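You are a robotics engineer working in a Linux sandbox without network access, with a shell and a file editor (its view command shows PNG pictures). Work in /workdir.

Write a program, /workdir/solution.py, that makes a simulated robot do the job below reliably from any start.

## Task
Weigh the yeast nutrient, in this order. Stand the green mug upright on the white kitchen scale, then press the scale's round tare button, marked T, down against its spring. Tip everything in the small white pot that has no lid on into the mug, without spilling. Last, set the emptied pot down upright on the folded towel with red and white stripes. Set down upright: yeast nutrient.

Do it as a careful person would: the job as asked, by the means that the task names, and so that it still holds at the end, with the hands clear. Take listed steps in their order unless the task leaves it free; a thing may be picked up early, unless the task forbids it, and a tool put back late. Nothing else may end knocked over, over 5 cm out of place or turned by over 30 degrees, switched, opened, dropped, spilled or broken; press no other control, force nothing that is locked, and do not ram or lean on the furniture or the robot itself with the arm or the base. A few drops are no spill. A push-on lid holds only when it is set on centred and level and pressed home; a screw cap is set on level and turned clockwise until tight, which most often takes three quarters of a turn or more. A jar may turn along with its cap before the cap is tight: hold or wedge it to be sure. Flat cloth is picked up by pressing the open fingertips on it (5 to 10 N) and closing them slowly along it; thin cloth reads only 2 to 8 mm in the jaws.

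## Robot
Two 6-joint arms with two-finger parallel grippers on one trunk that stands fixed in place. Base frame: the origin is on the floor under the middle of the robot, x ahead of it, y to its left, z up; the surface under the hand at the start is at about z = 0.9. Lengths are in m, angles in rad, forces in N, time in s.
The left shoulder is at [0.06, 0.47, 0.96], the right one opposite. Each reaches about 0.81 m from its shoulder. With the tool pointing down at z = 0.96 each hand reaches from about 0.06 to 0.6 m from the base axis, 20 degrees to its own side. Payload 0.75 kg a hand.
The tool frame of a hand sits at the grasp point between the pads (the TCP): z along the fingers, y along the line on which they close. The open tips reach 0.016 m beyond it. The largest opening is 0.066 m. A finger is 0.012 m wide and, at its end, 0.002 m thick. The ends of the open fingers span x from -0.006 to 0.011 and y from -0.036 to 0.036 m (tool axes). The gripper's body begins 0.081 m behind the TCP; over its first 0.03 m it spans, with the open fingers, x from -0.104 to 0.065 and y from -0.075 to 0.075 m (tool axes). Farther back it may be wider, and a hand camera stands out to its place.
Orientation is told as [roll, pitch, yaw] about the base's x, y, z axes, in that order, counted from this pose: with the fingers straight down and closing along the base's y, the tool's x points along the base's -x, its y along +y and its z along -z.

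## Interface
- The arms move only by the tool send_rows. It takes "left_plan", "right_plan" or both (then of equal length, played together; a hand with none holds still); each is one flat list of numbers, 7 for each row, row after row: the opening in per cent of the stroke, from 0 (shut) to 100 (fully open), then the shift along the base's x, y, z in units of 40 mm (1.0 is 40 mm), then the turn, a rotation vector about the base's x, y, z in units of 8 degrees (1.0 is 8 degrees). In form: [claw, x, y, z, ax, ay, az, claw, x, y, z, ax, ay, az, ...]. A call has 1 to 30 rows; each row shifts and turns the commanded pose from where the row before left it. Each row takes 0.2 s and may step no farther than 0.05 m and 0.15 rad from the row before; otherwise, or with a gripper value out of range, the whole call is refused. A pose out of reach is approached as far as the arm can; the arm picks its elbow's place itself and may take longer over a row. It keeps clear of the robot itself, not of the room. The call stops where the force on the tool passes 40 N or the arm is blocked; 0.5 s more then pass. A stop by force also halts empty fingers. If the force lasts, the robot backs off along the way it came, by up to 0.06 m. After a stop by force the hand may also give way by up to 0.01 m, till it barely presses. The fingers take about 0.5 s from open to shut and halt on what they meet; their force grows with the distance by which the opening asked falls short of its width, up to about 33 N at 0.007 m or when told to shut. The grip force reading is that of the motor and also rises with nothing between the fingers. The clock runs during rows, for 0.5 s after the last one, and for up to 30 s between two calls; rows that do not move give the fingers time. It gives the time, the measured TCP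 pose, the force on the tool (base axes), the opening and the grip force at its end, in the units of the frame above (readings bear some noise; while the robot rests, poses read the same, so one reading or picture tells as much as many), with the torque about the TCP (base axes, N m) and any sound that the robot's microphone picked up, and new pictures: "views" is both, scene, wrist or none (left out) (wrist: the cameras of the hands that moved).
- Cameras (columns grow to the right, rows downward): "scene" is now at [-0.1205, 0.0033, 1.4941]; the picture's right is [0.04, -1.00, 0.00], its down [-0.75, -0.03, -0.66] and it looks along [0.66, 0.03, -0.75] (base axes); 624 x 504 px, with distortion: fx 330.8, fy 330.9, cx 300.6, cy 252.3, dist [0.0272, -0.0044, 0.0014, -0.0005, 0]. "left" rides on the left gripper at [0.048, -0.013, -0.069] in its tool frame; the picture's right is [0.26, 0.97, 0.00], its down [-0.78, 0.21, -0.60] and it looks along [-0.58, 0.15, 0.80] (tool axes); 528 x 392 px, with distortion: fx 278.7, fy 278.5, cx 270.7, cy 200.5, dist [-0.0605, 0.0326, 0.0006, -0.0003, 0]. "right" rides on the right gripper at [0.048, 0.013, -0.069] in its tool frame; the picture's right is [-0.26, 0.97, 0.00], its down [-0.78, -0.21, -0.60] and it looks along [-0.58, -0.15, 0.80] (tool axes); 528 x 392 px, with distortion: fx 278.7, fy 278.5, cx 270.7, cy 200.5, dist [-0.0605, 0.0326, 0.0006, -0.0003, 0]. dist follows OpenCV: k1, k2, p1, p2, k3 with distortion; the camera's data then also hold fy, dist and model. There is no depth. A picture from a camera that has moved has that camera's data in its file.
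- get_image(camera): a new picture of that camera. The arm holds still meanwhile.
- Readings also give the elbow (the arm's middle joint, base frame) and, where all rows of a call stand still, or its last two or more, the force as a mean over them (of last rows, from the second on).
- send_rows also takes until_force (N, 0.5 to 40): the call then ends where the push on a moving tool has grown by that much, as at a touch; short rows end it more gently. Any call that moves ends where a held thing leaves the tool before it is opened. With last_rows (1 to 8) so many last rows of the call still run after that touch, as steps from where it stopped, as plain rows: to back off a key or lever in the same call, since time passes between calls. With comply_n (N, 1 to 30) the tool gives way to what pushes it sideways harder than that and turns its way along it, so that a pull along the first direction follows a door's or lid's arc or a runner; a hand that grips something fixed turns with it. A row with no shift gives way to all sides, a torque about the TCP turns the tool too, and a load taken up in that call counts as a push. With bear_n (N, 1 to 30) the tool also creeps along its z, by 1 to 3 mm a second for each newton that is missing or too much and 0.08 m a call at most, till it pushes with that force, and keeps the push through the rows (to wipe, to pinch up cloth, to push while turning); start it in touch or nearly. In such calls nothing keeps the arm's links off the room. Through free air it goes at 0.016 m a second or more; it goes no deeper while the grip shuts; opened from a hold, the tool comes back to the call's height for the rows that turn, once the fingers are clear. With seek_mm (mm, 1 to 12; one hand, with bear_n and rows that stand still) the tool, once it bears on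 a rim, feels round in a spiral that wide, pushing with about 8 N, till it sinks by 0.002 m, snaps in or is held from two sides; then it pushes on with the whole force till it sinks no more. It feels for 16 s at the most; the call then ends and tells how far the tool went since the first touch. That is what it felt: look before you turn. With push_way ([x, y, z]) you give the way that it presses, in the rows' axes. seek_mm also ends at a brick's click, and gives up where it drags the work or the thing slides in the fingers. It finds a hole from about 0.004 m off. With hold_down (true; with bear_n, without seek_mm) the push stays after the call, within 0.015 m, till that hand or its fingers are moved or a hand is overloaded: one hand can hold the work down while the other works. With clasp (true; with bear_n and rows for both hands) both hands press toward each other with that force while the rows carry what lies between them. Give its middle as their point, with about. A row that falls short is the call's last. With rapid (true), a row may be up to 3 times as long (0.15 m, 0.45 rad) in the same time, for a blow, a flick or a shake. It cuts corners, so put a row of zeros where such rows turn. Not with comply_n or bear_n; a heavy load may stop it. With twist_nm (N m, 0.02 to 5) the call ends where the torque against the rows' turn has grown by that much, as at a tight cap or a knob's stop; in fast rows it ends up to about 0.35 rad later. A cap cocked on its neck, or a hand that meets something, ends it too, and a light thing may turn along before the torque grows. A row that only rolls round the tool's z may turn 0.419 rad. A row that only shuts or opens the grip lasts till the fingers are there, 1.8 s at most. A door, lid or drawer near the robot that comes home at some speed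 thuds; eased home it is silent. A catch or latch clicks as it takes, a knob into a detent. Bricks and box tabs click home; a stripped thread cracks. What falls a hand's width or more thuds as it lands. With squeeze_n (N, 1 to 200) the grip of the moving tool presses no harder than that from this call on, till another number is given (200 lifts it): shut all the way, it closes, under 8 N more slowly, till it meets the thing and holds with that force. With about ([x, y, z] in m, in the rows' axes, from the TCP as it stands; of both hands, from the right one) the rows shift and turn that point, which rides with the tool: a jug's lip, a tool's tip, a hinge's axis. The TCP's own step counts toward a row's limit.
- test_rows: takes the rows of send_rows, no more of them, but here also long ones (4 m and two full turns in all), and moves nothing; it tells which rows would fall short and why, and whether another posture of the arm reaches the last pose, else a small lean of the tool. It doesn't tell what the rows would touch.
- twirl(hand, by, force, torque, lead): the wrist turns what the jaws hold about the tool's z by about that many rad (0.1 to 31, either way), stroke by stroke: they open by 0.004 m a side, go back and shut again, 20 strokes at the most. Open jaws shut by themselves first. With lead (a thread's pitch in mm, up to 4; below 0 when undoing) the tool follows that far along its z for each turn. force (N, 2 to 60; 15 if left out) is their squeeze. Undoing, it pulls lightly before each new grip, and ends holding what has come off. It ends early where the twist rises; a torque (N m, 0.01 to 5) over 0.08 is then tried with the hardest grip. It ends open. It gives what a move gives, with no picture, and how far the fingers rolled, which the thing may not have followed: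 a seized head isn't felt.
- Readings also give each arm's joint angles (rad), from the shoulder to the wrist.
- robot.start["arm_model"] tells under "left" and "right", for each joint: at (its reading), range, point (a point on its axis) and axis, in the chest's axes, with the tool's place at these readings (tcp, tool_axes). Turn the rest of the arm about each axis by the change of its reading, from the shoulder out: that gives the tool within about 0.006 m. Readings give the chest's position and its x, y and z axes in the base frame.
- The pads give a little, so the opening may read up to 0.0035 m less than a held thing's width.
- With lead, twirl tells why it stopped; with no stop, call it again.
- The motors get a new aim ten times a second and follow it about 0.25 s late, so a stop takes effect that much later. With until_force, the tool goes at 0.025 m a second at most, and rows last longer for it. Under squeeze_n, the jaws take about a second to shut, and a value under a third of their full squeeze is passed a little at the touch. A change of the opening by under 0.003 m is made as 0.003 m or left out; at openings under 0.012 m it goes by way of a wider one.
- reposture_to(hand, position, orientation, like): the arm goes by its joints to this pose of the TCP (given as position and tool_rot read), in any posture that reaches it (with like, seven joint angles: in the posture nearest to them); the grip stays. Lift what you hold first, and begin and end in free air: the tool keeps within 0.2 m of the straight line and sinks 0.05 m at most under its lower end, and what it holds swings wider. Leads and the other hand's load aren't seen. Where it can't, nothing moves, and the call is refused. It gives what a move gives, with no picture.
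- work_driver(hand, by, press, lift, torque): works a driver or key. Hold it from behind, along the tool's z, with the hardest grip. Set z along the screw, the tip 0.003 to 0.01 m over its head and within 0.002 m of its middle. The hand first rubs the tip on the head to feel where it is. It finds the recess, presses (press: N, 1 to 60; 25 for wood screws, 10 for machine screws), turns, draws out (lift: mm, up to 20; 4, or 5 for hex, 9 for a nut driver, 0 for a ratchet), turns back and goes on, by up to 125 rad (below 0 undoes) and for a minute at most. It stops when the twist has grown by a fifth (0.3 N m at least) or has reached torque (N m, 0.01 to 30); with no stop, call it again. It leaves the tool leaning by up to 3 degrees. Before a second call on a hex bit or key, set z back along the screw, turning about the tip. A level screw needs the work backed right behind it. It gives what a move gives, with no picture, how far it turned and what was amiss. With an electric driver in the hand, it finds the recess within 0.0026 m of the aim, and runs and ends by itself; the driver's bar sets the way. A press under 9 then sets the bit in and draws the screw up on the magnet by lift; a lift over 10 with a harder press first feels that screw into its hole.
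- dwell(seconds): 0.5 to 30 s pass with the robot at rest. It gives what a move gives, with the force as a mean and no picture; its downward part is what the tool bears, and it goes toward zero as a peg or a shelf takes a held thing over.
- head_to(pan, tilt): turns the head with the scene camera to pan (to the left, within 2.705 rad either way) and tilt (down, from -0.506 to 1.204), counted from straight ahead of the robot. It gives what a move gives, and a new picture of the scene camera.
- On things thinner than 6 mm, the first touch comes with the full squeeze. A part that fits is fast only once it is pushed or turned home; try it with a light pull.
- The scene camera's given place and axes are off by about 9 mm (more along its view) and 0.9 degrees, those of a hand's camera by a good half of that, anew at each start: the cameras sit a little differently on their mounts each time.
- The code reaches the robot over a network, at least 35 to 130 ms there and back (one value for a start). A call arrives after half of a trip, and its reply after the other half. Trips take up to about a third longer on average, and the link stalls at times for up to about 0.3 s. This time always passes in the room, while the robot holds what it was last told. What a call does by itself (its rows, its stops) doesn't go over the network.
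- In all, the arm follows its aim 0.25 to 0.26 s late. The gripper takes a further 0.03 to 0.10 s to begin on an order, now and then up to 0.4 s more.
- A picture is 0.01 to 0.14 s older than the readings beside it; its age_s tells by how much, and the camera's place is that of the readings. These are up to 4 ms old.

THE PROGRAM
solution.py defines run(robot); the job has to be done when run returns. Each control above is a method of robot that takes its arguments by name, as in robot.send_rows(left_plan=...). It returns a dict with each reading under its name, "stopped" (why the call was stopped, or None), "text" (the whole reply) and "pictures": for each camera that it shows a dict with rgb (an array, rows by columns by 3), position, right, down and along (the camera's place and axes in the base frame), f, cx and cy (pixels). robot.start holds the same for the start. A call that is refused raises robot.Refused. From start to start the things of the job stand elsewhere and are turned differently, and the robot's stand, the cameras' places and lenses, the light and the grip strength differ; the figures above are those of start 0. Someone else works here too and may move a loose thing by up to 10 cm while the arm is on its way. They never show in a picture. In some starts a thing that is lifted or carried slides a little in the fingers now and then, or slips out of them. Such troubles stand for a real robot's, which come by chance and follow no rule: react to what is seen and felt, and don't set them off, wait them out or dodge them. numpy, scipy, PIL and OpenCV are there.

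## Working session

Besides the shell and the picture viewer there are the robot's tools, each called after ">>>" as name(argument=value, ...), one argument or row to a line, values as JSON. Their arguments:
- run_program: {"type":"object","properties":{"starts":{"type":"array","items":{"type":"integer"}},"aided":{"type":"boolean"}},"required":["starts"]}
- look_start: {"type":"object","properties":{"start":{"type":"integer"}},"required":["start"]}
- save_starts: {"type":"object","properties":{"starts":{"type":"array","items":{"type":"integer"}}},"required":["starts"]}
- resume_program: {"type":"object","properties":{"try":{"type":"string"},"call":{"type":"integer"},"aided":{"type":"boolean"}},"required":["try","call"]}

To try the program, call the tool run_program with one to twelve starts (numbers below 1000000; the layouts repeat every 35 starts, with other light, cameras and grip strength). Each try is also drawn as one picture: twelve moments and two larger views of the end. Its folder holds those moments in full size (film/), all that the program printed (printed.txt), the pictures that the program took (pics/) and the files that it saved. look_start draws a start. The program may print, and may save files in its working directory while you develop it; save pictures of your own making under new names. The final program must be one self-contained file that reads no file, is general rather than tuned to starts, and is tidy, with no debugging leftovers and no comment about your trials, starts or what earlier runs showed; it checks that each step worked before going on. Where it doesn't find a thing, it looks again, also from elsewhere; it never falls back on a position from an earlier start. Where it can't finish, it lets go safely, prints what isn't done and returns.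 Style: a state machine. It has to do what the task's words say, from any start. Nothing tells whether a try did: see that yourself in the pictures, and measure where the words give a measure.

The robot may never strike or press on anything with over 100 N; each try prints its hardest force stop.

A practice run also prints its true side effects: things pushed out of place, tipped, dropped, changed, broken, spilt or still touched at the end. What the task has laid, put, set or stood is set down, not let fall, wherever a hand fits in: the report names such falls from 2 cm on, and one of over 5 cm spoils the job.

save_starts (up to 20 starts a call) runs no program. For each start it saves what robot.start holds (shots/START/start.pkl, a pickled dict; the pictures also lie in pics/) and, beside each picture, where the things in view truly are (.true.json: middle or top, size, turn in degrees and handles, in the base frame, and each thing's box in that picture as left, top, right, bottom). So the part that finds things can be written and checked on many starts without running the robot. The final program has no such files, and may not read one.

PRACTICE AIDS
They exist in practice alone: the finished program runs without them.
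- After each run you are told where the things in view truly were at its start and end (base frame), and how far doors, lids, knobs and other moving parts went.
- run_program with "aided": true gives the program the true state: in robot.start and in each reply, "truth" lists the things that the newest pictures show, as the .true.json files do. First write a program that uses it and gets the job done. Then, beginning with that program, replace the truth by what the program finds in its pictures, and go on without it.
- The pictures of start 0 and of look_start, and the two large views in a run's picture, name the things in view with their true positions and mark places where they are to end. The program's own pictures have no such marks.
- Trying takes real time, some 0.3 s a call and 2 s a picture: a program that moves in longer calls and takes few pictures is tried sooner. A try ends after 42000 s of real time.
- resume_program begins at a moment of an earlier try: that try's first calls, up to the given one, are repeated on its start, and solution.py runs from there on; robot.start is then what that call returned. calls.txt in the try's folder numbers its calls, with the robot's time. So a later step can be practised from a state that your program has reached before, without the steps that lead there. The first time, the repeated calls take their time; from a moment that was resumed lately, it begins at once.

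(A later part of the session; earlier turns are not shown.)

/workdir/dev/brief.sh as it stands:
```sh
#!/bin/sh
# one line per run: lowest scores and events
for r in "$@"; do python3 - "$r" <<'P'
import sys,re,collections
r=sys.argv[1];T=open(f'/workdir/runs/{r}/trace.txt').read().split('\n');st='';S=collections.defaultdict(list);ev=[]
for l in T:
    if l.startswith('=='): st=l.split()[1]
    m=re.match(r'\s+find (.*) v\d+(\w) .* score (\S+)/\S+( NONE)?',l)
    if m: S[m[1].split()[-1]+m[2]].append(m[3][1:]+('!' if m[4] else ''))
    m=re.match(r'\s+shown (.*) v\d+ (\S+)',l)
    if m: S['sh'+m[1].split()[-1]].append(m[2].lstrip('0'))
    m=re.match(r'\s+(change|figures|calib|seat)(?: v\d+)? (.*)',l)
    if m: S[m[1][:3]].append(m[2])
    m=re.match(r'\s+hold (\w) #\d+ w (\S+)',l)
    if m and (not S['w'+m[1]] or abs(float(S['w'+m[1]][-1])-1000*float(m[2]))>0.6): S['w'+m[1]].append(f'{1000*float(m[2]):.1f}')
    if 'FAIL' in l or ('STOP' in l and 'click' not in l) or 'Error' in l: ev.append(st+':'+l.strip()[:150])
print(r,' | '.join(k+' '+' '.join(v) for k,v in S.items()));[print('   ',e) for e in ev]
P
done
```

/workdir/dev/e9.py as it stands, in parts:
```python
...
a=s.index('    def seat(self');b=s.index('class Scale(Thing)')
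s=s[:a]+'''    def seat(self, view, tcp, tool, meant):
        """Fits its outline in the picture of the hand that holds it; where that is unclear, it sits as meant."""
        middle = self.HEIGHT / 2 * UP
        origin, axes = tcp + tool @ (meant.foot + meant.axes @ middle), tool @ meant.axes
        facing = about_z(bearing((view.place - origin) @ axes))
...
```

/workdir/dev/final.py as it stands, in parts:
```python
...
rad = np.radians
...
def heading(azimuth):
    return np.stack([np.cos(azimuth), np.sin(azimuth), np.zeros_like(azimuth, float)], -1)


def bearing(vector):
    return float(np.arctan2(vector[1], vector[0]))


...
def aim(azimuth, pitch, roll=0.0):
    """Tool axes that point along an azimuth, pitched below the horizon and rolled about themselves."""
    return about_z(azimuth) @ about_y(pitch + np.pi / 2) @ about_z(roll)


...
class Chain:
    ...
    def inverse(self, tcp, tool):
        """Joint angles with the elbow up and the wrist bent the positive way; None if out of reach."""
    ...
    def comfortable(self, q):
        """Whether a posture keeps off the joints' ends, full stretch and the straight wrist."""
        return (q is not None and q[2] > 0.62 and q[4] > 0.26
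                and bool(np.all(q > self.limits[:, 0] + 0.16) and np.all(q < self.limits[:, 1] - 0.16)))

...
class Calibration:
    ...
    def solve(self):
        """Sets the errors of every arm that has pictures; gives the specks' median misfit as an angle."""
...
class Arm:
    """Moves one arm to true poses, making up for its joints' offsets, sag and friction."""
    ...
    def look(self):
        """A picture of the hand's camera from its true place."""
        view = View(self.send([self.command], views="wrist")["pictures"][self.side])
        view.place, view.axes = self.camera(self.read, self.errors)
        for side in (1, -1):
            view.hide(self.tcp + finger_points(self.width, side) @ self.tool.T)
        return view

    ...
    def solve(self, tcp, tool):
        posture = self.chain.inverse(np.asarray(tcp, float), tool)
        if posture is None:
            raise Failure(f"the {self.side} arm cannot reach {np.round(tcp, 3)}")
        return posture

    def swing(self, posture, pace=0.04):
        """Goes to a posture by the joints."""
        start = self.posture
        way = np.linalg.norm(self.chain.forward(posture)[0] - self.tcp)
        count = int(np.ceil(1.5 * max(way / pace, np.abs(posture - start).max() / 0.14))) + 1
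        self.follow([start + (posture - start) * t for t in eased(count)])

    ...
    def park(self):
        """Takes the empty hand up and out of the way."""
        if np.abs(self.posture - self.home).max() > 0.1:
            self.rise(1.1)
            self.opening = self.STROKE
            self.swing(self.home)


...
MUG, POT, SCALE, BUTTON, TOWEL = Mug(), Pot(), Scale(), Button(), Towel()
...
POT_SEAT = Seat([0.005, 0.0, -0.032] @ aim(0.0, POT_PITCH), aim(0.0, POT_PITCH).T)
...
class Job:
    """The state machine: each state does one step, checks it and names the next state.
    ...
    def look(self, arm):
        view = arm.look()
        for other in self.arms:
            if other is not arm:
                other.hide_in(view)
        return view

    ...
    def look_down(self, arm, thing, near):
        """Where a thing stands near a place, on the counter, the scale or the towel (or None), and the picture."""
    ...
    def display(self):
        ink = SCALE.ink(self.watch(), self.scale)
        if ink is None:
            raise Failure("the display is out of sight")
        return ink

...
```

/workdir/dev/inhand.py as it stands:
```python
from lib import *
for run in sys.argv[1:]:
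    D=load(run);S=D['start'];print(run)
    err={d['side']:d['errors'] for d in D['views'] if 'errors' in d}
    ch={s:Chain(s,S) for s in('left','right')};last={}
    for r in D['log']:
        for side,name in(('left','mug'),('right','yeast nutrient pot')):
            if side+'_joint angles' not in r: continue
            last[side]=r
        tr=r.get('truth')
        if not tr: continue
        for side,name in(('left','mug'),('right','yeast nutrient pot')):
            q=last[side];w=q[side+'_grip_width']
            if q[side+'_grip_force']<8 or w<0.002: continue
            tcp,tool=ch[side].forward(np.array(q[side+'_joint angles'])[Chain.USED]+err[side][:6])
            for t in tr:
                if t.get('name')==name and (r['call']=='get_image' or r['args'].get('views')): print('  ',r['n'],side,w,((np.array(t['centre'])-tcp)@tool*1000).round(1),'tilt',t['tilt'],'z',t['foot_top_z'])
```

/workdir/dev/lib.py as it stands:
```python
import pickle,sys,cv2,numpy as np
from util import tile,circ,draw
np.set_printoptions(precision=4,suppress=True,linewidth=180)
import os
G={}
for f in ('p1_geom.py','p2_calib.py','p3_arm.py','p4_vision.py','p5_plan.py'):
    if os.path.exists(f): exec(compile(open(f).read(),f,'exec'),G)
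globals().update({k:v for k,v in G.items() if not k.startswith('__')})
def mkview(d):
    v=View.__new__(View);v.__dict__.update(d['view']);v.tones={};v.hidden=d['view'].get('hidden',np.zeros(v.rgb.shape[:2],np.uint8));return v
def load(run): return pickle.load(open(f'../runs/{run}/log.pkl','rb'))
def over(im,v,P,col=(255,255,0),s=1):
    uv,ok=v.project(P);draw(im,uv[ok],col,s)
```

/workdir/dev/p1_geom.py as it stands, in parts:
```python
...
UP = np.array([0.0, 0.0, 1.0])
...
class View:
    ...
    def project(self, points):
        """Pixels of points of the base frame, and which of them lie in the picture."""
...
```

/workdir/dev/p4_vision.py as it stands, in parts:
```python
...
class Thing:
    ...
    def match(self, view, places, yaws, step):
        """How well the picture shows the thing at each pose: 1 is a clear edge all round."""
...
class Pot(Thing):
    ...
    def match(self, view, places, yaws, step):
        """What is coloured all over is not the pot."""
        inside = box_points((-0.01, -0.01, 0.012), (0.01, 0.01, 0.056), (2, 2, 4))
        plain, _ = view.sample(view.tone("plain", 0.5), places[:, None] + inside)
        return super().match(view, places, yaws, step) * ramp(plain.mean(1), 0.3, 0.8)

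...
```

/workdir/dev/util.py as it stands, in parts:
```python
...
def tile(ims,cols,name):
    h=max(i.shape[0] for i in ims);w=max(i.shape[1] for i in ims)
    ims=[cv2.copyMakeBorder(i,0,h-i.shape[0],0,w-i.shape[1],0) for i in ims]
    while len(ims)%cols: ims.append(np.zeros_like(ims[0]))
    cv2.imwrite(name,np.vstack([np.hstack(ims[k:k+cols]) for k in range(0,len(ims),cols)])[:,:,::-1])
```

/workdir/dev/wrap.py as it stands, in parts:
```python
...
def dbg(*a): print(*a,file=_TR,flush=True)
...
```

>>> run_program(
  starts=[21,22,23,24,25,26,27,28,29,30,31,32],
  aided=true,
)

```text
start 21: the program ran to its end; ended at 291 s after 121 calls; force stops 0; side effects: none; picture: runs/015_start21/film.png
truly, at the start (base frame, m): mug middle [0.529, 0.207, 0.947], turned -120.0 degrees; kitchen scale pan top [0.548, 0.0, 0.918], turned -90.0 degrees; kitchen scale tare button middle [0.444, -0.055, 0.919], slid to -0.0 (shut 0.0, open 0.002); yeast nutrient pot middle [0.358, -0.19, 0.93], turned 36.0 degrees; folded tea towel middle [0.567, -0.236, 0.908], turned -32.0 degrees; tea towel middle [0.55, 0.432, 0.903], its own corners [[0.375, 0.534, 0.901], [0.378, 0.529, 0.903], [0.384, 0.531, 0.904], [0.389, 0.531, 0.906]], 26% lying open
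truly, at the end (base frame, m): mug middle [0.542, -0.018, 0.965], turned -123.0 degrees; kitchen scale pan top [0.548, 0.0, 0.918], turned -90.0 degrees; kitchen scale tare button middle [0.444, -0.055, 0.919], slid to -0.0 (shut 0.0, open 0.002); yeast nutrient pot middle [0.563, -0.23, 0.947], turned 19.0 degrees; folded tea towel middle [0.567, -0.236, 0.908], turned -32.0 degrees; tea towel middle [0.55, 0.432, 0.903], its own corners [[0.375, 0.534, 0.901], [0.378, 0.529, 0.903], [0.384, 0.531, 0.904], [0.389, 0.531, 0.906]], 26% lying open
truly, parts that move: kitchen scale tare button slides from 0 (shut) to 2 (open) mm: -0 at the start, -0 to 2 on the way, -0 at the end; narrow top drawer slides from 0 (shut) to 420 (open) mm: 0 at the start, 0 to 0 on the way, 0 at the end; induction plate heat dial turns from 210 (shut) to 0 (open) degrees: 210 at the start, 210 to 210 on the way, 210 at the end; kettle switch turns from 0 (shut) to 14 (open) degrees: 0 at the start, 0 to 0 on the way, 0 at the end; kettle lid turns from 0 (shut) to 82 (open) degrees: -0 at the start, -0 to -0 on the way, -0 at the end; narrow middle drawer slides from 0 (shut) to 420 (open) mm: 0 at the start, 0 to 0 on the way, 0 at the end
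Done.

start 22: the program ran to its end; ended at 303 s after 128 calls; force stops 0; side effects: none; picture: runs/015_start22/film.png
truly, at the start (base frame, m): mug middle [0.531, 0.205, 0.947], turned -7.0 degrees; kitchen scale pan top [0.548, 0.0, 0.918], turned -90.0 degrees; kitchen scale tare button middle [0.444, -0.055, 0.919], slid to -0.0 (shut 0.0, open 0.002); yeast nutrient pot middle [0.457, -0.303, 0.93], turned 58.0 degrees; folded tea towel middle [0.653, -0.203, 0.908], turned -103.0 degrees; tea towel middle [0.55, 0.432, 0.903], its own corners [[0.375, 0.534, 0.901], [0.378, 0.529, 0.903], [0.384, 0.531, 0.904], [0.389, 0.531, 0.906]], 26% lying open
truly, at the end (base frame, m): mug middle [0.562, -0.01, 0.965], turned -28.0 degrees; kitchen scale pan top [0.548, 0.0, 0.918], turned -90.0 degrees; kitchen scale tare button middle [0.444, -0.055, 0.919], slid to -0.0 (shut 0.0, open 0.002); yeast nutrient pot middle [0.659, -0.19, 0.947], turned 60.0 degrees; folded tea towel middle [0.653, -0.203, 0.908], turned -103.0 degrees; tea towel middle [0.55, 0.432, 0.903], its own corners [[0.375, 0.534, 0.901], [0.378, 0.529, 0.903], [0.384, 0.531, 0.904], [0.389, 0.531, 0.906]], 26% lying open
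truly, parts that move: kitchen scale tare button slides from 0 (shut) to 2 (open) mm: -0 at the start, -0 to 2 on the way, -0 at the end; narrow top drawer slides from 0 (shut) to 420 (open) mm: 0 at the start, 0 to 0 on the way, 0 at the end; induction plate heat dial turns from 210 (shut) to 0 (open) degrees: 210 at the start, 210 to 210 on the way, 210 at the end; kettle switch turns from 0 (shut) to 14 (open) degrees: 0 at the start, 0 to 0 on the way, 0 at the end; kettle lid turns from 0 (shut) to 82 (open) degrees: -0 at the start, -0 to -0 on the way, -0 at the end; narrow middle drawer slides from 0 (shut) to 420 (open) mm: 0 at the start, 0 to 0 on the way, 0 at the end
Done.

start 23: the program ran to its end; ended at 287 s after 125 calls; force stops 0; side effects: none; picture: runs/015_start23/film.png
truly, at the start (base frame, m): mug middle [0.578, 0.244, 0.947], turned -107.0 degrees; kitchen scale pan top [0.498, 0.05, 0.918], turned -90.0 degrees; kitchen scale tare button middle [0.394, -0.005, 0.919], slid to -0.0 (shut 0.0, open 0.002); yeast nutrient pot middle [0.389, -0.127, 0.93], turned 119.0 degrees; folded tea towel middle [0.595, -0.157, 0.908], turned -84.0 degrees; tea towel middle [0.5, 0.482, 0.903], its own corners [[0.325, 0.584, 0.901], [0.328, 0.579, 0.903], [0.334, 0.581, 0.904], [0.339, 0.581, 0.906]], 26% lying open; induction plate heat dial middle [0.669, -0.5, 0.937], turned to 210.0 degrees (shut 210.0, open 0.0)
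truly, at the end (base frame, m): mug middle [0.483, 0.038, 0.965], turned -126.0 degrees; kitchen scale tare button middle [0.394, -0.005, 0.919], slid to -0.0 (shut 0.0, open 0.002); yeast nutrient pot middle [0.596, -0.15, 0.947], turned 103.0 degrees; folded tea towel middle [0.595, -0.157, 0.908], turned -84.0 degrees; tea towel middle [0.5, 0.482, 0.903], its own corners [[0.325, 0.584, 0.901], [0.328, 0.579, 0.903], [0.334, 0.581, 0.904], [0.339, 0.581, 0.906]], 26% lying open; induction plate heat dial middle [0.669, -0.5, 0.937], turned to 210.0 degrees (shut 210.0, open 0.0)
truly, parts that move: kitchen scale tare button slides from 0 (shut) to 2 (open) mm: -0 at the start, -0 to 2 on the way, -0 at the end; induction plate heat dial turns from 210 (shut) to 0 (open) degrees: 210 at the start, 210 to 210 on the way, 210 at the end; kettle switch turns from 0 (shut) to 14 (open) degrees: 0 at the start, 0 to 0 on the way, 0 at the end; narrow top drawer slides from 0 (shut) to 420 (open) mm: 0 at the start, 0 to 0 on the way, 0 at the end; kettle lid turns from 0 (shut) to 82 (open) degrees: -0 at the start, -0 to -0 on the way, -0 at the end; narrow middle drawer slides from 0 (shut) to 420 (open) mm: 0 at the start, 0 to 0 on the way, 0 at the end
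Done.

start 24: the program ran to its end; ended at 297 s after 125 calls; force stops 0; side effects: none; picture: runs/015_start24/film.png
truly, at the start (base frame, m): mug middle [0.522, 0.22, 0.947], turned 74.0 degrees; kitchen scale pan top [0.448, 0.0, 0.918], turned -90.0 degrees; kitchen scale tare button middle [0.344, -0.055, 0.919], slid to -0.0 (shut 0.0, open 0.002); yeast nutrient pot middle [0.277, -0.112, 0.93], turned 178.0 degrees; folded tea towel middle [0.54, -0.21, 0.908], turned -90.0 degrees; tea towel middle [0.45, 0.432, 0.903], its own corners [[0.275, 0.534, 0.901], [0.278, 0.529, 0.903], [0.284, 0.531, 0.904], [0.289, 0.531, 0.906]], 26% lying open; induction plate heat dial middle [0.619, -0.55, 0.937], turned to 210.0 degrees (shut 210.0, open 0.0)
truly, at the end (base frame, m): mug middle [0.462, 0.007, 0.965], turned 43.0 degrees; kitchen scale pan top [0.448, 0.0, 0.918], turned -90.0 degrees; kitchen scale tare button middle [0.344, -0.055, 0.919], slid to -0.0 (shut 0.0, open 0.002); yeast nutrient pot middle [0.553, -0.209, 0.947], turned 145.0 degrees; folded tea towel middle [0.539, -0.209, 0.908], turned -90.0 degrees; tea towel middle [0.45, 0.432, 0.903], its own corners [[0.275, 0.534, 0.901], [0.278, 0.529, 0.903], [0.284, 0.531, 0.904], [0.289, 0.531, 0.906]], 26% lying open; induction plate heat dial middle [0.619, -0.55, 0.937], turned to 210.0 degrees (shut 210.0, open 0.0)
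truly, parts that move: kitchen scale tare button slides from 0 (shut) to 2 (open) mm: -0 at the start, -0 to 2 on the way, -0 at the end; induction plate heat dial turns from 210 (shut) to 0 (open) degrees: 210 at the start, 210 to 210 on the way, 210 at the end; kettle switch turns from 0 (shut) to 14 (open) degrees: 0 at the start, 0 to 0 on the way, 0 at the end; kettle lid turns from 0 (shut) to 82 (open) degrees: -0 at the start, -0 to -0 on the way, -0 at the end; narrow top drawer slides from 0 (shut) to 420 (open) mm: 0 at the start, 0 to 0 on the way, 0 at the end
Done.

start 25: the program ran to its end; ended at 290 s after 127 calls; force stops 0; side effects: none; picture: runs/015_start25/film.png
truly, at the start (base frame, m): mug middle [0.369, 0.183, 0.947], turned 107.0 degrees; kitchen scale pan top [0.448, 0.0, 0.918], turned -90.0 degrees; kitchen scale tare button middle [0.344, -0.055, 0.919], slid to -0.0 (shut 0.0, open 0.002); yeast nutrient pot middle [0.319, -0.244, 0.93], turned 74.0 degrees; folded tea towel middle [0.509, -0.241, 0.908], turned -171.0 degrees; tea towel middle [0.45, 0.432, 0.903], its own corners [[0.275, 0.534, 0.901], [0.278, 0.529, 0.903], [0.284, 0.531, 0.904], [0.289, 0.531, 0.906]], 26% lying open; induction plate heat dial middle [0.619, -0.55, 0.937], turned to 210.0 degrees (shut 210.0, open 0.0)
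truly, at the end (base frame, m): mug middle [0.445, 0.018, 0.965], turned 93.0 degrees; kitchen scale pan top [0.448, 0.0, 0.918], turned -90.0 degrees; kitchen scale tare button middle [0.344, -0.055, 0.919], slid to -0.0 (shut 0.0, open 0.002); yeast nutrient pot middle [0.506, -0.243, 0.947], turned 76.0 degrees; folded tea towel middle [0.509, -0.241, 0.908], turned -171.0 degrees; tea towel middle [0.45, 0.432, 0.903], its own corners [[0.275, 0.534, 0.901], [0.278, 0.529, 0.903], [0.284, 0.531, 0.904], [0.289, 0.531, 0.906]], 26% lying open; induction plate heat dial middle [0.619, -0.55, 0.937], turned to 210.0 degrees (shut 210.0, open 0.0)
truly, parts that move: kitchen scale tare button slides from 0 (shut) to 2 (open) mm: -0 at the start, -0 to 2 on the way, -0 at the end; induction plate heat dial turns from 210 (shut) to 0 (open) degrees: 210 at the start, 210 to 210 on the way, 210 at the end; kettle switch turns from 0 (shut) to 14 (open) degrees: 0 at the start, 0 to 0 on the way, 0 at the end; kettle lid turns from 0 (shut) to 82 (open) degrees: -0 at the start, -0 to -0 on the way, -0 at the end; narrow top drawer slides from 0 (shut) to 420 (open) mm: 0 at the start, 0 to 0 on the way, 0 at the end; narrow middle drawer slides from 0 (shut) to 420 (open) mm: 0 at the start, 0 to 0 on the way, 0 at the end
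Done.

start 26: the program ran to its end; ended at 282 s after 121 calls; force stops 0; side effects: none; picture: runs/015_start26/film.png
truly, at the start (base frame, m): mug middle [0.528, 0.267, 0.947], turned 3.0 degrees; kitchen scale pan top [0.498, 0.05, 0.918], turned -90.0 degrees; kitchen scale tare button middle [0.394, -0.005, 0.919], slid to -0.0 (shut 0.0, open 0.002); yeast nutrient pot middle [0.416, -0.239, 0.93], turned -21.0 degrees; folded tea towel middle [0.6, -0.155, 0.908], turned -77.0 degrees; tea towel middle [0.5, 0.482, 0.903], its own corners [[0.325, 0.584, 0.901], [0.328, 0.579, 0.903], [0.334, 0.581, 0.904], [0.339, 0.581, 0.906]], 26% lying open; induction plate heat dial middle [0.669, -0.5, 0.937], turned to 210.0 degrees (shut 210.0, open 0.0)
truly, at the end (base frame, m): mug middle [0.516, 0.038, 0.965], turned -36.0 degrees; kitchen scale pan top [0.498, 0.05, 0.918], turned -90.0 degrees; kitchen scale tare button middle [0.394, -0.005, 0.919], slid to -0.0 (shut 0.0, open 0.002); yeast nutrient pot middle [0.6, -0.15, 0.947], turned -24.0 degrees; folded tea towel middle [0.6, -0.155, 0.908], turned -77.0 degrees; tea towel middle [0.5, 0.482, 0.903], its own corners [[0.325, 0.584, 0.901], [0.328, 0.579, 0.903], [0.334, 0.581, 0.904], [0.339, 0.581, 0.906]], 26% lying open; induction plate heat dial middle [0.669, -0.5, 0.937], turned to 210.0 degrees (shut 210.0, open 0.0)
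truly, parts that move: kitchen scale tare button slides from 0 (shut) to 2 (open) mm: -0 at the start, -0 to 2 on the way, -0 at the end; induction plate heat dial turns from 210 (shut) to 0 (open) degrees: 210 at the start, 210 to 210 on the way, 210 at the end; kettle switch turns from 0 (shut) to 14 (open) degrees: 0 at the start, 0 to 0 on the way, 0 at the end; narrow top drawer slides from 0 (shut) to 420 (open) mm: 0 at the start, 0 to 0 on the way, 0 at the end; kettle lid turns from 0 (shut) to 82 (open) degrees: -0 at the start, -0 to -0 on the way, -0 at the end; narrow middle drawer slides from 0 (shut) to 420 (open) mm: 0 at the start, 0 to 0 on the way, 0 at the end
Done.

start 27: the program ran to its end; ended at 298 s after 131 calls; force stops 0; side effects: none; picture: runs/015_start27/film.png
truly, at the start (base frame, m): mug middle [0.543, 0.221, 0.947], turned -131.0 degrees; kitchen scale pan top [0.498, 0.05, 0.918], turned -90.0 degrees; kitchen scale tare button middle [0.394, -0.005, 0.919], slid to -0.0 (shut 0.0, open 0.002); yeast nutrient pot middle [0.402, -0.215, 0.93], turned 158.0 degrees; folded tea towel middle [0.55, -0.215, 0.908], turned -167.0 degrees; tea towel middle [0.5, 0.482, 0.903], its own corners [[0.325, 0.584, 0.901], [0.328, 0.579, 0.903], [0.334, 0.581, 0.904], [0.339, 0.581, 0.906]], 26% lying open; induction plate heat dial middle [0.669, -0.5, 0.937], turned to 210.0 degrees (shut 210.0, open 0.0)
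truly, at the end (base frame, m): mug middle [0.492, 0.033, 0.965], turned -126.0 degrees; kitchen scale pan top [0.498, 0.05, 0.918], turned -90.0 degrees; kitchen scale tare button middle [0.394, -0.005, 0.919], slid to -0.0 (shut 0.0, open 0.002); yeast nutrient pot middle [0.548, -0.219, 0.947], turned 149.0 degrees; folded tea towel middle [0.55, -0.215, 0.908], turned -167.0 degrees; tea towel middle [0.5, 0.482, 0.903], its own corners [[0.325, 0.584, 0.901], [0.328, 0.579, 0.903], [0.334, 0.581, 0.904], [0.339, 0.581, 0.906]], 26% lying open; induction plate heat dial middle [0.669, -0.5, 0.937], turned to 210.0 degrees (shut 210.0, open 0.0)
truly, parts that move: kitchen scale tare button slides from 0 (shut) to 2 (open) mm: -0 at the start, -0 to 2 on the way, -0 at the end; induction plate heat dial turns from 210 (shut) to 0 (open) degrees: 210 at the start, 210 to 210 on the way, 210 at the end; kettle switch turns from 0 (shut) to 14 (open) degrees: 0 at the start, 0 to 0 on the way, 0 at the end; narrow top drawer slides from 0 (shut) to 420 (open) mm: 0 at the start, 0 to 0 on the way, 0 at the end; kettle lid turns from 0 (shut) to 82 (open) degrees: -0 at the start, -0 to -0 on the way, -0 at the end; narrow middle drawer slides from 0 (shut) to 420 (open) mm: 0 at the start, 0 to 0 on the way, 0 at the end
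take_mug: the green mug has gone from its place
Done.

start 28: the program ran to its end; ended at 288 s after 123 calls; force stops 0; side effects: none; picture: runs/015_start28/film.png
truly, at the start (base frame, m): mug middle [0.459, 0.209, 0.947], turned -60.0 degrees; kitchen scale pan top [0.448, 0.0, 0.918], turned -90.0 degrees; kitchen scale tare button middle [0.344, -0.055, 0.919], slid to -0.0 (shut 0.0, open 0.002); yeast nutrient pot middle [0.35, -0.133, 0.93], turned 132.0 degrees; folded tea towel middle [0.509, -0.295, 0.908], turned 89.0 degrees; tea towel middle [0.45, 0.432, 0.903], its own corners [[0.275, 0.534, 0.901], [0.278, 0.529, 0.903], [0.284, 0.531, 0.904], [0.289, 0.531, 0.906]], 26% lying open; induction plate heat dial middle [0.619, -0.55, 0.937], turned to 210.0 degrees (shut 210.0, open 0.0)
truly, at the end (base frame, m): mug middle [0.446, -0.02, 0.965], turned -95.0 degrees; kitchen scale pan top [0.448, 0.0, 0.918], turned -90.0 degrees; kitchen scale tare button middle [0.344, -0.055, 0.919], slid to -0.0 (shut 0.0, open 0.002); yeast nutrient pot middle [0.514, -0.287, 0.947], turned 106.0 degrees; folded tea towel middle [0.509, -0.295, 0.908], turned 89.0 degrees; tea towel middle [0.45, 0.432, 0.903], its own corners [[0.275, 0.534, 0.901], [0.278, 0.529, 0.903], [0.284, 0.531, 0.904], [0.289, 0.531, 0.906]], 26% lying open; induction plate heat dial middle [0.619, -0.55, 0.937], turned to 210.0 degrees (shut 210.0, open 0.0)
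truly, parts that move: kitchen scale tare button slides from 0 (shut) to 2 (open) mm: -0 at the start, -0 to 2 on the way, -0 at the end; induction plate heat dial turns from 210 (shut) to 0 (open) degrees: 210 at the start, 210 to 210 on the way, 210 at the end; kettle switch turns from 0 (shut) to 14 (open) degrees: 0 at the start, 0 to 0 on the way, 0 at the end; kettle lid turns from 0 (shut) to 82 (open) degrees: -0 at the start, -0 to -0 on the way, -0 at the end; narrow top drawer slides from 0 (shut) to 420 (open) mm: 0 at the start, 0 to 0 on the way, 0 at the end; narrow middle drawer slides from 0 (shut) to 420 (open) mm: 0 at the start, 0 to 0 on the way, 0 at the end
Done.

start 29: the program ran to its end; ended at 305 s after 135 calls; force stops 0; side effects: none; picture: runs/015_start29/film.png
truly, at the start (base frame, m): mug middle [0.4, 0.331, 0.947], turned 178.0 degrees; kitchen scale pan top [0.448, 0.1, 0.918], turned -90.0 degrees; kitchen scale tare button middle [0.344, 0.045, 0.919], slid to -0.0 (shut 0.0, open 0.002); yeast nutrient pot middle [0.319, -0.168, 0.93], turned 16.0 degrees; folded tea towel middle [0.495, -0.134, 0.908], turned -166.0 degrees; tea towel middle [0.45, 0.532, 0.903], its own corners [[0.275, 0.634, 0.901], [0.278, 0.629, 0.903], [0.284, 0.631, 0.904], [0.289, 0.631, 0.906]], 26% lying open; induction plate heat dial middle [0.619, -0.45, 0.937], turned to 210.0 degrees (shut 210.0, open 0.0); measuring jug middle [0.7, 0.415, 0.972], turned -90.0 degrees
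truly, at the end (base frame, m): mug middle [0.426, 0.102, 0.965], turned 171.0 degrees; kitchen scale pan top [0.448, 0.1, 0.918], turned -90.0 degrees; kitchen scale tare button middle [0.344, 0.045, 0.919], slid to -0.0 (shut 0.0, open 0.002); yeast nutrient pot middle [0.487, -0.135, 0.947], turned 4.0 degrees; folded tea towel middle [0.495, -0.134, 0.908], turned -166.0 degrees; tea towel middle [0.45, 0.532, 0.903], its own corners [[0.275, 0.634, 0.901], [0.278, 0.629, 0.903], [0.284, 0.631, 0.904], [0.289, 0.631, 0.906]], 26% lying open; induction plate heat dial middle [0.619, -0.45, 0.937], turned to 210.0 degrees (shut 210.0, open 0.0); measuring jug middle [0.7, 0.415, 0.972], turned -90.0 degrees
truly, parts that move: kitchen scale tare button slides from 0 (shut) to 2 (open) mm: -0 at the start, -0 to 2 on the way, -0 at the end; induction plate heat dial turns from 210 (shut) to 0 (open) degrees: 210 at the start, 210 to 210 on the way, 210 at the end; kettle switch turns from 0 (shut) to 14 (open) degrees: 0 at the start, 0 to 0 on the way, 0 at the end; kettle lid turns from 0 (shut) to 82 (open) degrees: -0 at the start, -0 to -0 on the way, -0 at the end; narrow top drawer slides from 0 (shut) to 420 (open) mm: 0 at the start, 0 to 0 on the way, 0 at the end; narrow middle drawer slides from 0 (shut) to 420 (open) mm: 0 at the start, 0 to 0 on the way, 0 at the end
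take_mug: the green mug has gone from its place
Done.

start 30: the program ran to its end; ended at 286 s after 125 calls; force stops 0; side effects: none; picture: runs/015_start30/film.png
truly, at the start (base frame, m): mug middle [0.527, 0.216, 0.947], turned -58.0 degrees; kitchen scale pan top [0.498, 0.0, 0.918], turned -90.0 degrees; kitchen scale tare button middle [0.394, -0.055, 0.919], slid to -0.0 (shut 0.0, open 0.002); yeast nutrient pot middle [0.352, -0.262, 0.93], turned -152.0 degrees; folded tea towel middle [0.535, -0.287, 0.908], turned -100.0 degrees; tea towel middle [0.5, 0.432, 0.903], its own corners [[0.325, 0.534, 0.901], [0.328, 0.529, 0.903], [0.334, 0.531, 0.904], [0.339, 0.531, 0.906]], 26% lying open; induction plate heat dial middle [0.669, -0.55, 0.937], turned to 210.0 degrees (shut 210.0, open 0.0)
truly, at the end (base frame, m): mug middle [0.498, -0.02, 0.965], turned -83.0 degrees; kitchen scale pan top [0.498, 0.0, 0.918], turned -90.0 degrees; kitchen scale tare button middle [0.394, -0.055, 0.919], slid to -0.0 (shut 0.0, open 0.002); yeast nutrient pot middle [0.546, -0.282, 0.947], turned -158.0 degrees; folded tea towel middle [0.535, -0.287, 0.908], turned -100.0 degrees; tea towel middle [0.5, 0.432, 0.903], its own corners [[0.325, 0.534, 0.901], [0.328, 0.529, 0.903], [0.334, 0.531, 0.904], [0.339, 0.531, 0.906]], 26% lying open; induction plate heat dial middle [0.669, -0.55, 0.937], turned to 210.0 degrees (shut 210.0, open 0.0)
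truly, parts that move: kitchen scale tare button slides from 0 (shut) to 2 (open) mm: -0 at the start, -0 to 2 on the way, -0 at the end; induction plate heat dial turns from 210 (shut) to 0 (open) degrees: 210 at the start, 210 to 210 on the way, 210 at the end; kettle switch turns from 0 (shut) to 14 (open) degrees: 0 at the start, 0 to 0 on the way, 0 at the end; narrow top drawer slides from 0 (shut) to 420 (open) mm: 0 at the start, 0 to 0 on the way, 0 at the end; kettle lid turns from 0 (shut) to 82 (open) degrees: -0 at the start, -0 to -0 on the way, -0 at the end; narrow middle drawer slides from 0 (shut) to 420 (open) mm: 0 at the start, 0 to 0 on the way, 0 at the end
Done.

start 31: the program ran to its end; ended at 302 s after 128 calls; force stops 0; side effects: none; picture: runs/015_start31/film.png
truly, at the start (base frame, m): mug middle [0.515, 0.223, 0.947], turned -169.0 degrees; kitchen scale pan top [0.548, 0.0, 0.918], turned -90.0 degrees; kitchen scale tare button middle [0.444, -0.055, 0.919], slid to -0.0 (shut 0.0, open 0.002); yeast nutrient pot middle [0.437, -0.314, 0.93], turned -23.0 degrees; folded tea towel middle [0.605, -0.242, 0.908], turned -180.0 degrees; tea towel middle [0.55, 0.432, 0.903], its own corners [[0.375, 0.534, 0.901], [0.378, 0.529, 0.903], [0.384, 0.531, 0.904], [0.389, 0.531, 0.906]], 26% lying open
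truly, at the end (base frame, m): mug middle [0.545, -0.01, 0.965], turned -150.0 degrees; kitchen scale pan top [0.548, 0.0, 0.918], turned -90.0 degrees; kitchen scale tare button middle [0.444, -0.055, 0.919], slid to -0.0 (shut 0.0, open 0.002); yeast nutrient pot middle [0.602, -0.243, 0.947], turned -21.0 degrees; folded tea towel middle [0.605, -0.242, 0.908], turned -180.0 degrees; tea towel middle [0.55, 0.432, 0.903], its own corners [[0.375, 0.534, 0.901], [0.378, 0.529, 0.903], [0.384, 0.531, 0.904], [0.389, 0.531, 0.906]], 26% lying open
truly, parts that move: kitchen scale tare button slides from 0 (shut) to 2 (open) mm: -0 at the start, -0 to 2 on the way, -0 at the end; narrow top drawer slides from 0 (shut) to 420 (open) mm: 0 at the start, 0 to 0 on the way, 0 at the end; induction plate heat dial turns from 210 (shut) to 0 (open) degrees: 210 at the start, 210 to 210 on the way, 210 at the end; kettle switch turns from 0 (shut) to 14 (open) degrees: 0 at the start, 0 to 0 on the way, 0 at the end; kettle lid turns from 0 (shut) to 82 (open) degrees: -0 at the start, -0 to -0 on the way, -0 at the end; narrow middle drawer slides from 0 (shut) to 420 (open) mm: 0 at the start, 0 to 0 on the way, 0 at the end
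take_mug: the green mug has gone from its place
Done.

start 32: the program ran to its end; ended at 278 s after 121 calls; force stops 0; side effects: none; picture: runs/015_start32/film.png
truly, at the start (base frame, m): mug middle [0.503, 0.155, 0.947], turned -5.0 degrees; kitchen scale pan top [0.448, 0.0, 0.918], turned -90.0 degrees; kitchen scale tare button middle [0.344, -0.055, 0.919], slid to -0.0 (shut 0.0, open 0.002); yeast nutrient pot middle [0.327, -0.199, 0.93], turned -149.0 degrees; folded tea towel middle [0.514, -0.201, 0.908], turned -1.0 degrees; tea towel middle [0.45, 0.432, 0.903], its own corners [[0.275, 0.534, 0.901], [0.278, 0.529, 0.903], [0.284, 0.531, 0.904], [0.289, 0.531, 0.906]], 26% lying open; induction plate heat dial middle [0.619, -0.55, 0.937], turned to 210.0 degrees (shut 210.0, open 0.0)
truly, at the end (base frame, m): mug middle [0.463, 0.001, 0.965], turned -21.0 degrees; kitchen scale tare button middle [0.344, -0.055, 0.919], slid to -0.0 (shut 0.0, open 0.002); yeast nutrient pot middle [0.514, -0.203, 0.947], turned -155.0 degrees; folded tea towel middle [0.514, -0.201, 0.908], turned -1.0 degrees; tea towel middle [0.45, 0.432, 0.903], its own corners [[0.275, 0.534, 0.901], [0.278, 0.529, 0.903], [0.284, 0.531, 0.904], [0.289, 0.531, 0.906]], 26% lying open; induction plate heat dial middle [0.619, -0.55, 0.937], turned to 210.0 degrees (shut 210.0, open 0.0)
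truly, parts that move: kitchen scale tare button slides from 0 (shut) to 2 (open) mm: -0 at the start, -0 to 2 on the way, -0 at the end; induction plate heat dial turns from 210 (shut) to 0 (open) degrees: 210 at the start, 210 to 210 on the way, 210 at the end; kettle switch turns from 0 (shut) to 14 (open) degrees: 0 at the start, 0 to 0 on the way, 0 at the end; kettle lid turns from 0 (shut) to 82 (open) degrees: -0 at the start, -0 to -0 on the way, -0 at the end; narrow top drawer slides from 0 (shut) to 420 (open) mm: 0 at the start, 0 to 0 on the way, 0 at the end; narrow middle drawer slides from 0 (shut) to 420 (open) mm: 0 at the start, 0 to 0 on the way, 0 at the end
Done.
```

```bash
cd /workdir/dev; ./brief.sh $(cd ../runs; ls -d 015*); cat > insides.py <<'E'
from lib import *
import glob
ims=[]
for f in sorted(sum([glob.glob(f'../runs/{p}*/log.pkl') for p in sys.argv[1:]],[])):
    run=f.split('/')[2];V=load(run)['views'];T=open(f'../runs/{run}/trace.txt').read().split('\n')
    import re
    for st in('== take_pot','== review'):
        k=max(i for i,l in enumerate(T) if l.startswith(st)) if any(l.startswith(st) for l in T) else None
        if k is None: continue
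        ms=[re.match(r'\s+find open white pot v(\d+)r \[(.*?)\].* score (\S+)/',l) for l in T[k:]];ms=[m for m in ms if m and float(m[3])>0.65]
        if not ms: continue
        m=ms[0];v=mkview(V[int(m[1])]);p=np.array(m[2].split(),float);c=v.project(p+0.045*UP)[0]
        im=cv2.resize(cv2.getRectSubPix(v.rgb,(84,84),tuple(map(float,c))),None,fx=2.4,fy=2.4,interpolation=cv2.INTER_CUBIC);cv2.putText(im,run[9:],(4,16),0,0.5,(255,255,0),1);ims.append(im)
tile(ims,8,'z.png')
E
python3 insides.py 015
```

```text
015_start21 cal 0.00021 29 [5, 5] | scales .81 .80 .69 | scalel .77 .66 | mugl .69 .70 .71 .70 .69 .69 | shmug .67 .45 | wl 8.0 | potr .92 .92 .57 .69 .88 | buttonr .91 .90 | fig 1 28.5 | towels .68 .69 .61 | shpot .66 .54 | wr 45.8 | sea -3,0,1° -4,-0,3° | cha 0.11 0.9
015_start22 cal 0.0002 32 [5, 5] | scales .80 .80 .77 | scalel .79 .70 | mugl .77 .75 .70 .72 .68 .72 | shmug .71 .68 | wl 7.7 7.0 | potr .32! .28! .95 .33! .27! .27! .95 .67 .57 .82 | buttonr .96 .96 | fig 1 28.0 | towels .58 .63 .55 | shpot .88 .35 | wr 47.0 | sea 0,3,1° 1,3,0° | cha 0.08 0.89
015_start23 cal 0.00022 27 [5, 5] | scales .81 .81 .69 | scalel .75 .66 | mugl .73 .62 .59 .58 .56 .61 | shmug .53 .51 | wl 7.0 | potr .95 .95 .75 .69 .88 | buttonr .92 .93 | fig 1 28.5 | towels .60 .65 .57 | shpot .66 .49 | wr 47.3 | sea -0,1,-1° 0,1,-2° | cha 0.07 0.84
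015_start24 cal 0.00017 30 [5, 5] | scales .80 .80 .84 | scalel .78 .68 | mugl .73 .75 .68 .64 .63 .64 .66 | shmug .69 .67 | wl 6.8 3.6 | potr .93 .94 .54 .70 .92 | buttonr .95 .95 | fig 1 28.5 | towels .59 .64 .56 | shpot .49 .52 | wr 46.1 | sea -7,2,0° -7,2,0° -7,2,0° | cha 0.07 0.79
015_start25 cal 0.00019 30 [5, 5] | scales .81 .81 .78 | scalel .70 .63 | mugl .65 .67 .57 .60 .57 .55 .57 | shmug .59 .59 | wl 5.9 | potr .95 .95 .64 .70 .83 | buttonr .94 .94 | fig 1 29.0 | towels .69 .66 .61 | shpot .46 .40 | wr 46.8 | sea 0,-1,3° 1,-1,1° 1,-1,2° | cha 0.08 0.87
015_start26 cal 0.00021 26 [5, 5] | scales .81 .81 .79 | scalel .77 .69 | mugl .77 .74 .75 .76 .72 .75 | shmug .70 .76 | wl 6.5 5.7 4.9 | potr .94 .94 .63 .63 .87 | buttonr .92 .92 | fig 1 28.5 | towels .62 .54 .56 | shpot .41 .42 | wr 47.0 | sea -0,1,1° 0,1,1° | cha 0.11 0.84
015_start27 cal 0.0002 29 [5, 5] | scales .83 .83 .73 | scalel .76 .69 | mugl .69 .24! .69 .69 .70 .72 .66 .69 | shmug .63 .60 .54 | wl 6.4 5.6 | potr .94 .94 .83 .70 .84 | buttonr .93 .94 | fig 1 28.5 | towels .68 .62 .59 | shpot .46 .47 | wr 46.8 | sea 2,1,-2° 2,1,-1° | cha 0.1 0.86
    take_mug:FAIL the green mug has gone from its place
015_start28 cal 0.0002 33 [5, 5] | scales .81 .81 .77 | scalel .73 .66 | mugl .77 .74 .65 .64 .63 .65 | shmug .70 .73 | wl 5.5 4.8 | potr .95 .95 .82 .73 .84 | buttonr .94 .93 | fig 1 28.5 | towels .63 .61 .60 | shpot .52 .65 | wr 46.1 | sea 0,0,-1° 0,-0,0° | cha 0.12 0.81
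015_start29 cal 0.00017 28 [5, 5] | scales .82 .82 .71 | scalel .79 .66 | mugl .70 .68 .67 .64 .65 .61 .64 | shmug -0.00 .57 .61 | wl 4.1 | potr .95 .95 .77 .67 .85 | buttonr .94 .95 | fig 1 28.5 | towels .68 .64 .59 | shpot .40 .39 | wr 45.7 | sea -1,2,-2° -1,2,-2° | cha 0.06 0.87
    take_mug:FAIL the green mug has gone from its place
015_start30 cal 0.00021 31 [5, 5] | scales .79 .79 .76 | scalel .77 .68 | mugl .77 .75 .67 .69 .65 .68 | shmug .71 .68 | wl 7.5 6.9 | potr .93 .93 .56 .72 .85 | buttonr .92 .94 | fig 1 29.0 | towels .62 .62 .58 | shpot .37 .43 | wr 47.1 46.5 | sea -1,3,0° -1,3,0° | cha 0.1 0.86
015_start31 cal 0.0002 31 [5, 5] | scales .80 .80 .69 | scalel .76 .67 | mugl .64 .65 .68 .70 .71 .68 .70 | shmug .02 .56 .38 | wl 8.4 5.8 | potr .94 .92 .69 .67 .88 | buttonr .94 .94 | fig 1 28.5 | towels .68 .69 .61 | shpot .80 .28 | wr 47.2 | sea -1,2,-1° -1,2,0° | cha 0.11 0.8
    take_mug:FAIL the green mug has gone from its place
015_start32 cal 0.00017 30 [5, 5] | scales .82 .81 .78 | scalel .78 .70 | mugl .73 .69 .67 .68 .65 .68 | shmug .66 .55 | wl 7.1 | potr .94 .94 .65 .75 .86 | buttonr .93 .92 | fig 1 28.5 | towels .72 .68 .65 | shpot .44 .39 | wr 45.8 | sea 0,-1,-1° 0,-0,0° | cha 0.08 0.9
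```

View /workdir/dev/z.png

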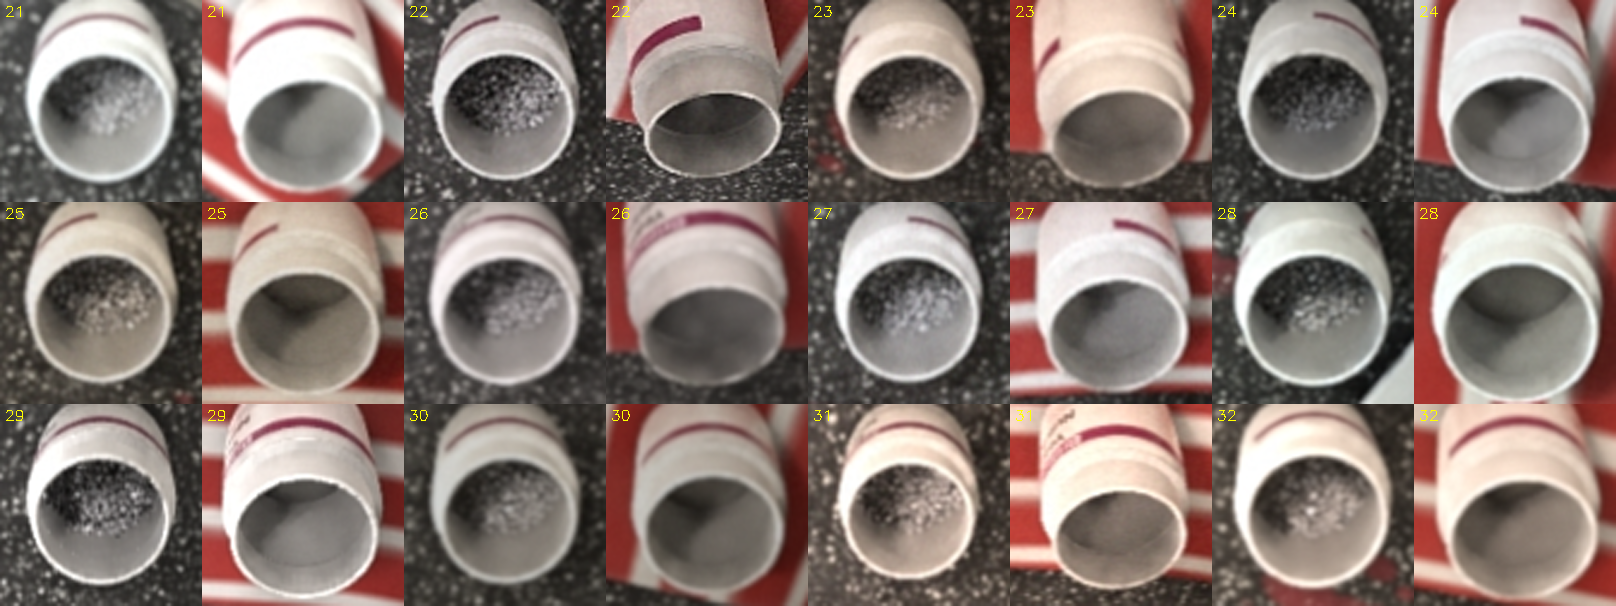

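```bash
cd /workdir/dev; python3 inhand.py 015_start24 015_start31 015_start26; cat > t19.py <<'E'
from lib import *
import glob,re
P=[];A=[]
for f in sorted(glob.glob('../runs/01[4-9]*/log.pkl')):
    run=f.split('/')[2];V=load(run)['views'];T=open(f'../runs/{run}/trace.txt').read().split('\n')
    for k,l in enumerate(T):
        m=re.match(r'\s+shown open white pot v(\d+) (\S+)',l)
        if not m: continue
        m2=[re.match(r'\s+find open white pot v\d+r \[(.*?)\]',x) for x in T[:k]];m2=[x for x in m2 if x][-1]
        p=np.array(m2[1].split(),float);v=mkview(V[int(m[1])]);near=np.linalg.norm(v.place-p)<0.12
        sc=lambda q:POT.match(v,q[None],np.zeros(1),0.006)[0]
        P.append((near,sc(p)));A+=[(near,sc(p+r*heading(a))) for a in np.arange(0,6.28,0.5) for r in(0.03,0.06)]
P,A=np.array(P),np.array(A)
for n in(0,1): print(n,np.sort(P[P[:,0]==n,1]).round(2)[:8],np.percentile(A[A[:,0]==n,1],[50,75,90,95,99]))
E
python3 t19.py
cat final.py wrap.py > ../solution.py; cat >> ../solution.py <<'E'
_f3=Arm.follow;_J=[]
_i=Job.__init__
def _i2(self,r): _i(self,r);_J.append(self)
Job.__init__=_i2
def _follow3(self,postures,*a,**k):
    if len(postures)==88:
        cuts=[0,28,34,40,46,52,58,64,72,88]
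        for x,y in zip(cuts,cuts[1:]):
            _f3(self,postures[x:y]);self.robot.dwell(seconds=2.0);_J[0].display();dbg('   TILT',y,np.degrees(np.arccos((self.tool@POT_SEAT.axes)[2,2])).round())
    else: _f3(self,postures,*a,**k)
Arm.follow=_follow3
_rv=Job.review
def _rv2(self):
    _rv(self);self.right.park();a=self.right;pot,_=self.look_down(a,POT,self.towel.place)
    for pitch in (88,80,72,64,56):
        tool=aim(bearing(pot-a.chain.shoulder),rad(pitch));tcp=pot+0.16*UP-tool@a.mount[0]
        if a.chain.comfortable(a.chain.inverse(tcp,tool)): a.swing(a.solve(tcp,tool));a.look();break
Job.review=_rv2
E
```

```text
015_start24
   44 left 0.0036 [27.4 54.  50. ] tilt 2 z [0.916, 1.016]
   86 right 0.0461 [ 1.1  0.4 -0.5] tilt 11 z [1.025, 1.096]
   87 right 0.0461 [ 0.6  1.4 -1.3] tilt 11 z [1.025, 1.096]
   89 right 0.0461 [ 0.5  0.6 -1.5] tilt 11 z [1.023, 1.094]
   90 right 0.0461 [ 0.9  0.6 -1.4] tilt 11 z [1.023, 1.095]
   95 right 0.0457 [-0.6 -1.8 -1. ] tilt 157 z [1.095, 1.176]
   98 right 0.0457 [ 0.2 -1.5 -0.8] tilt 157 z [1.096, 1.177]
   103 right 0.0457 [ 1.1  0.9 -1.2] tilt 11 z [1.024, 1.095]
   106 right 0.0457 [ 4.1 -0.  -1.2] tilt 5 z [0.937, 1.003]
015_start31
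   50 left 0.0058 [ 40.5 -47.   26.5] tilt 9 z [0.925, 1.04]
   93 right 0.0472 [-2.1  0.5  3.5] tilt 11 z [1.024, 1.096]
   94 right 0.0472 [-2.1  0.5  3.5] tilt 11 z [1.024, 1.096]
   99 right 0.047 [-0.7 -2.1  3.5] tilt 158 z [1.095, 1.175]
   102 right 0.047 [ 0.2 -2.   3.1] tilt 158 z [1.093, 1.173]
   106 right 0.047 [-1.1  1.7  4.1] tilt 11 z [1.024, 1.096]
   109 right 0.047 [0.  2.2 3.7] tilt 1 z [0.94, 1.001]
015_start26
   43 left 0.0057 [-2.1 48.4 32.4] tilt 5 z [0.941, 1.047]
   86 right 0.047 [-3.8 -2.7  6.3] tilt 11 z [1.025, 1.097]
   87 right 0.047 [-2.9 -2.6  6.5] tilt 11 z [1.025, 1.097]
   92 right 0.047 [-1.5  1.9  7.2] tilt 159 z [1.103, 1.183]
   95 right 0.047 [-0.9  2.2  7.6] tilt 159 z [1.102, 1.182]
   99 right 0.047 [-1.9 -1.6  6.9] tilt 12 z [1.023, 1.095]
   102 right 0.047 [-3.4 -1.1  5.8] tilt 0 z [0.942, 1.003]
0 [0.37 0.4  0.41 0.42 0.44 0.46 0.46 0.46] [0.1265 0.2591 0.3842 0.4613 0.5614]
1 [0.28 0.35 0.39 0.39 0.4  0.4  0.4  0.4 ] [0.267  0.3693 0.4698 0.5255 0.6378]
```

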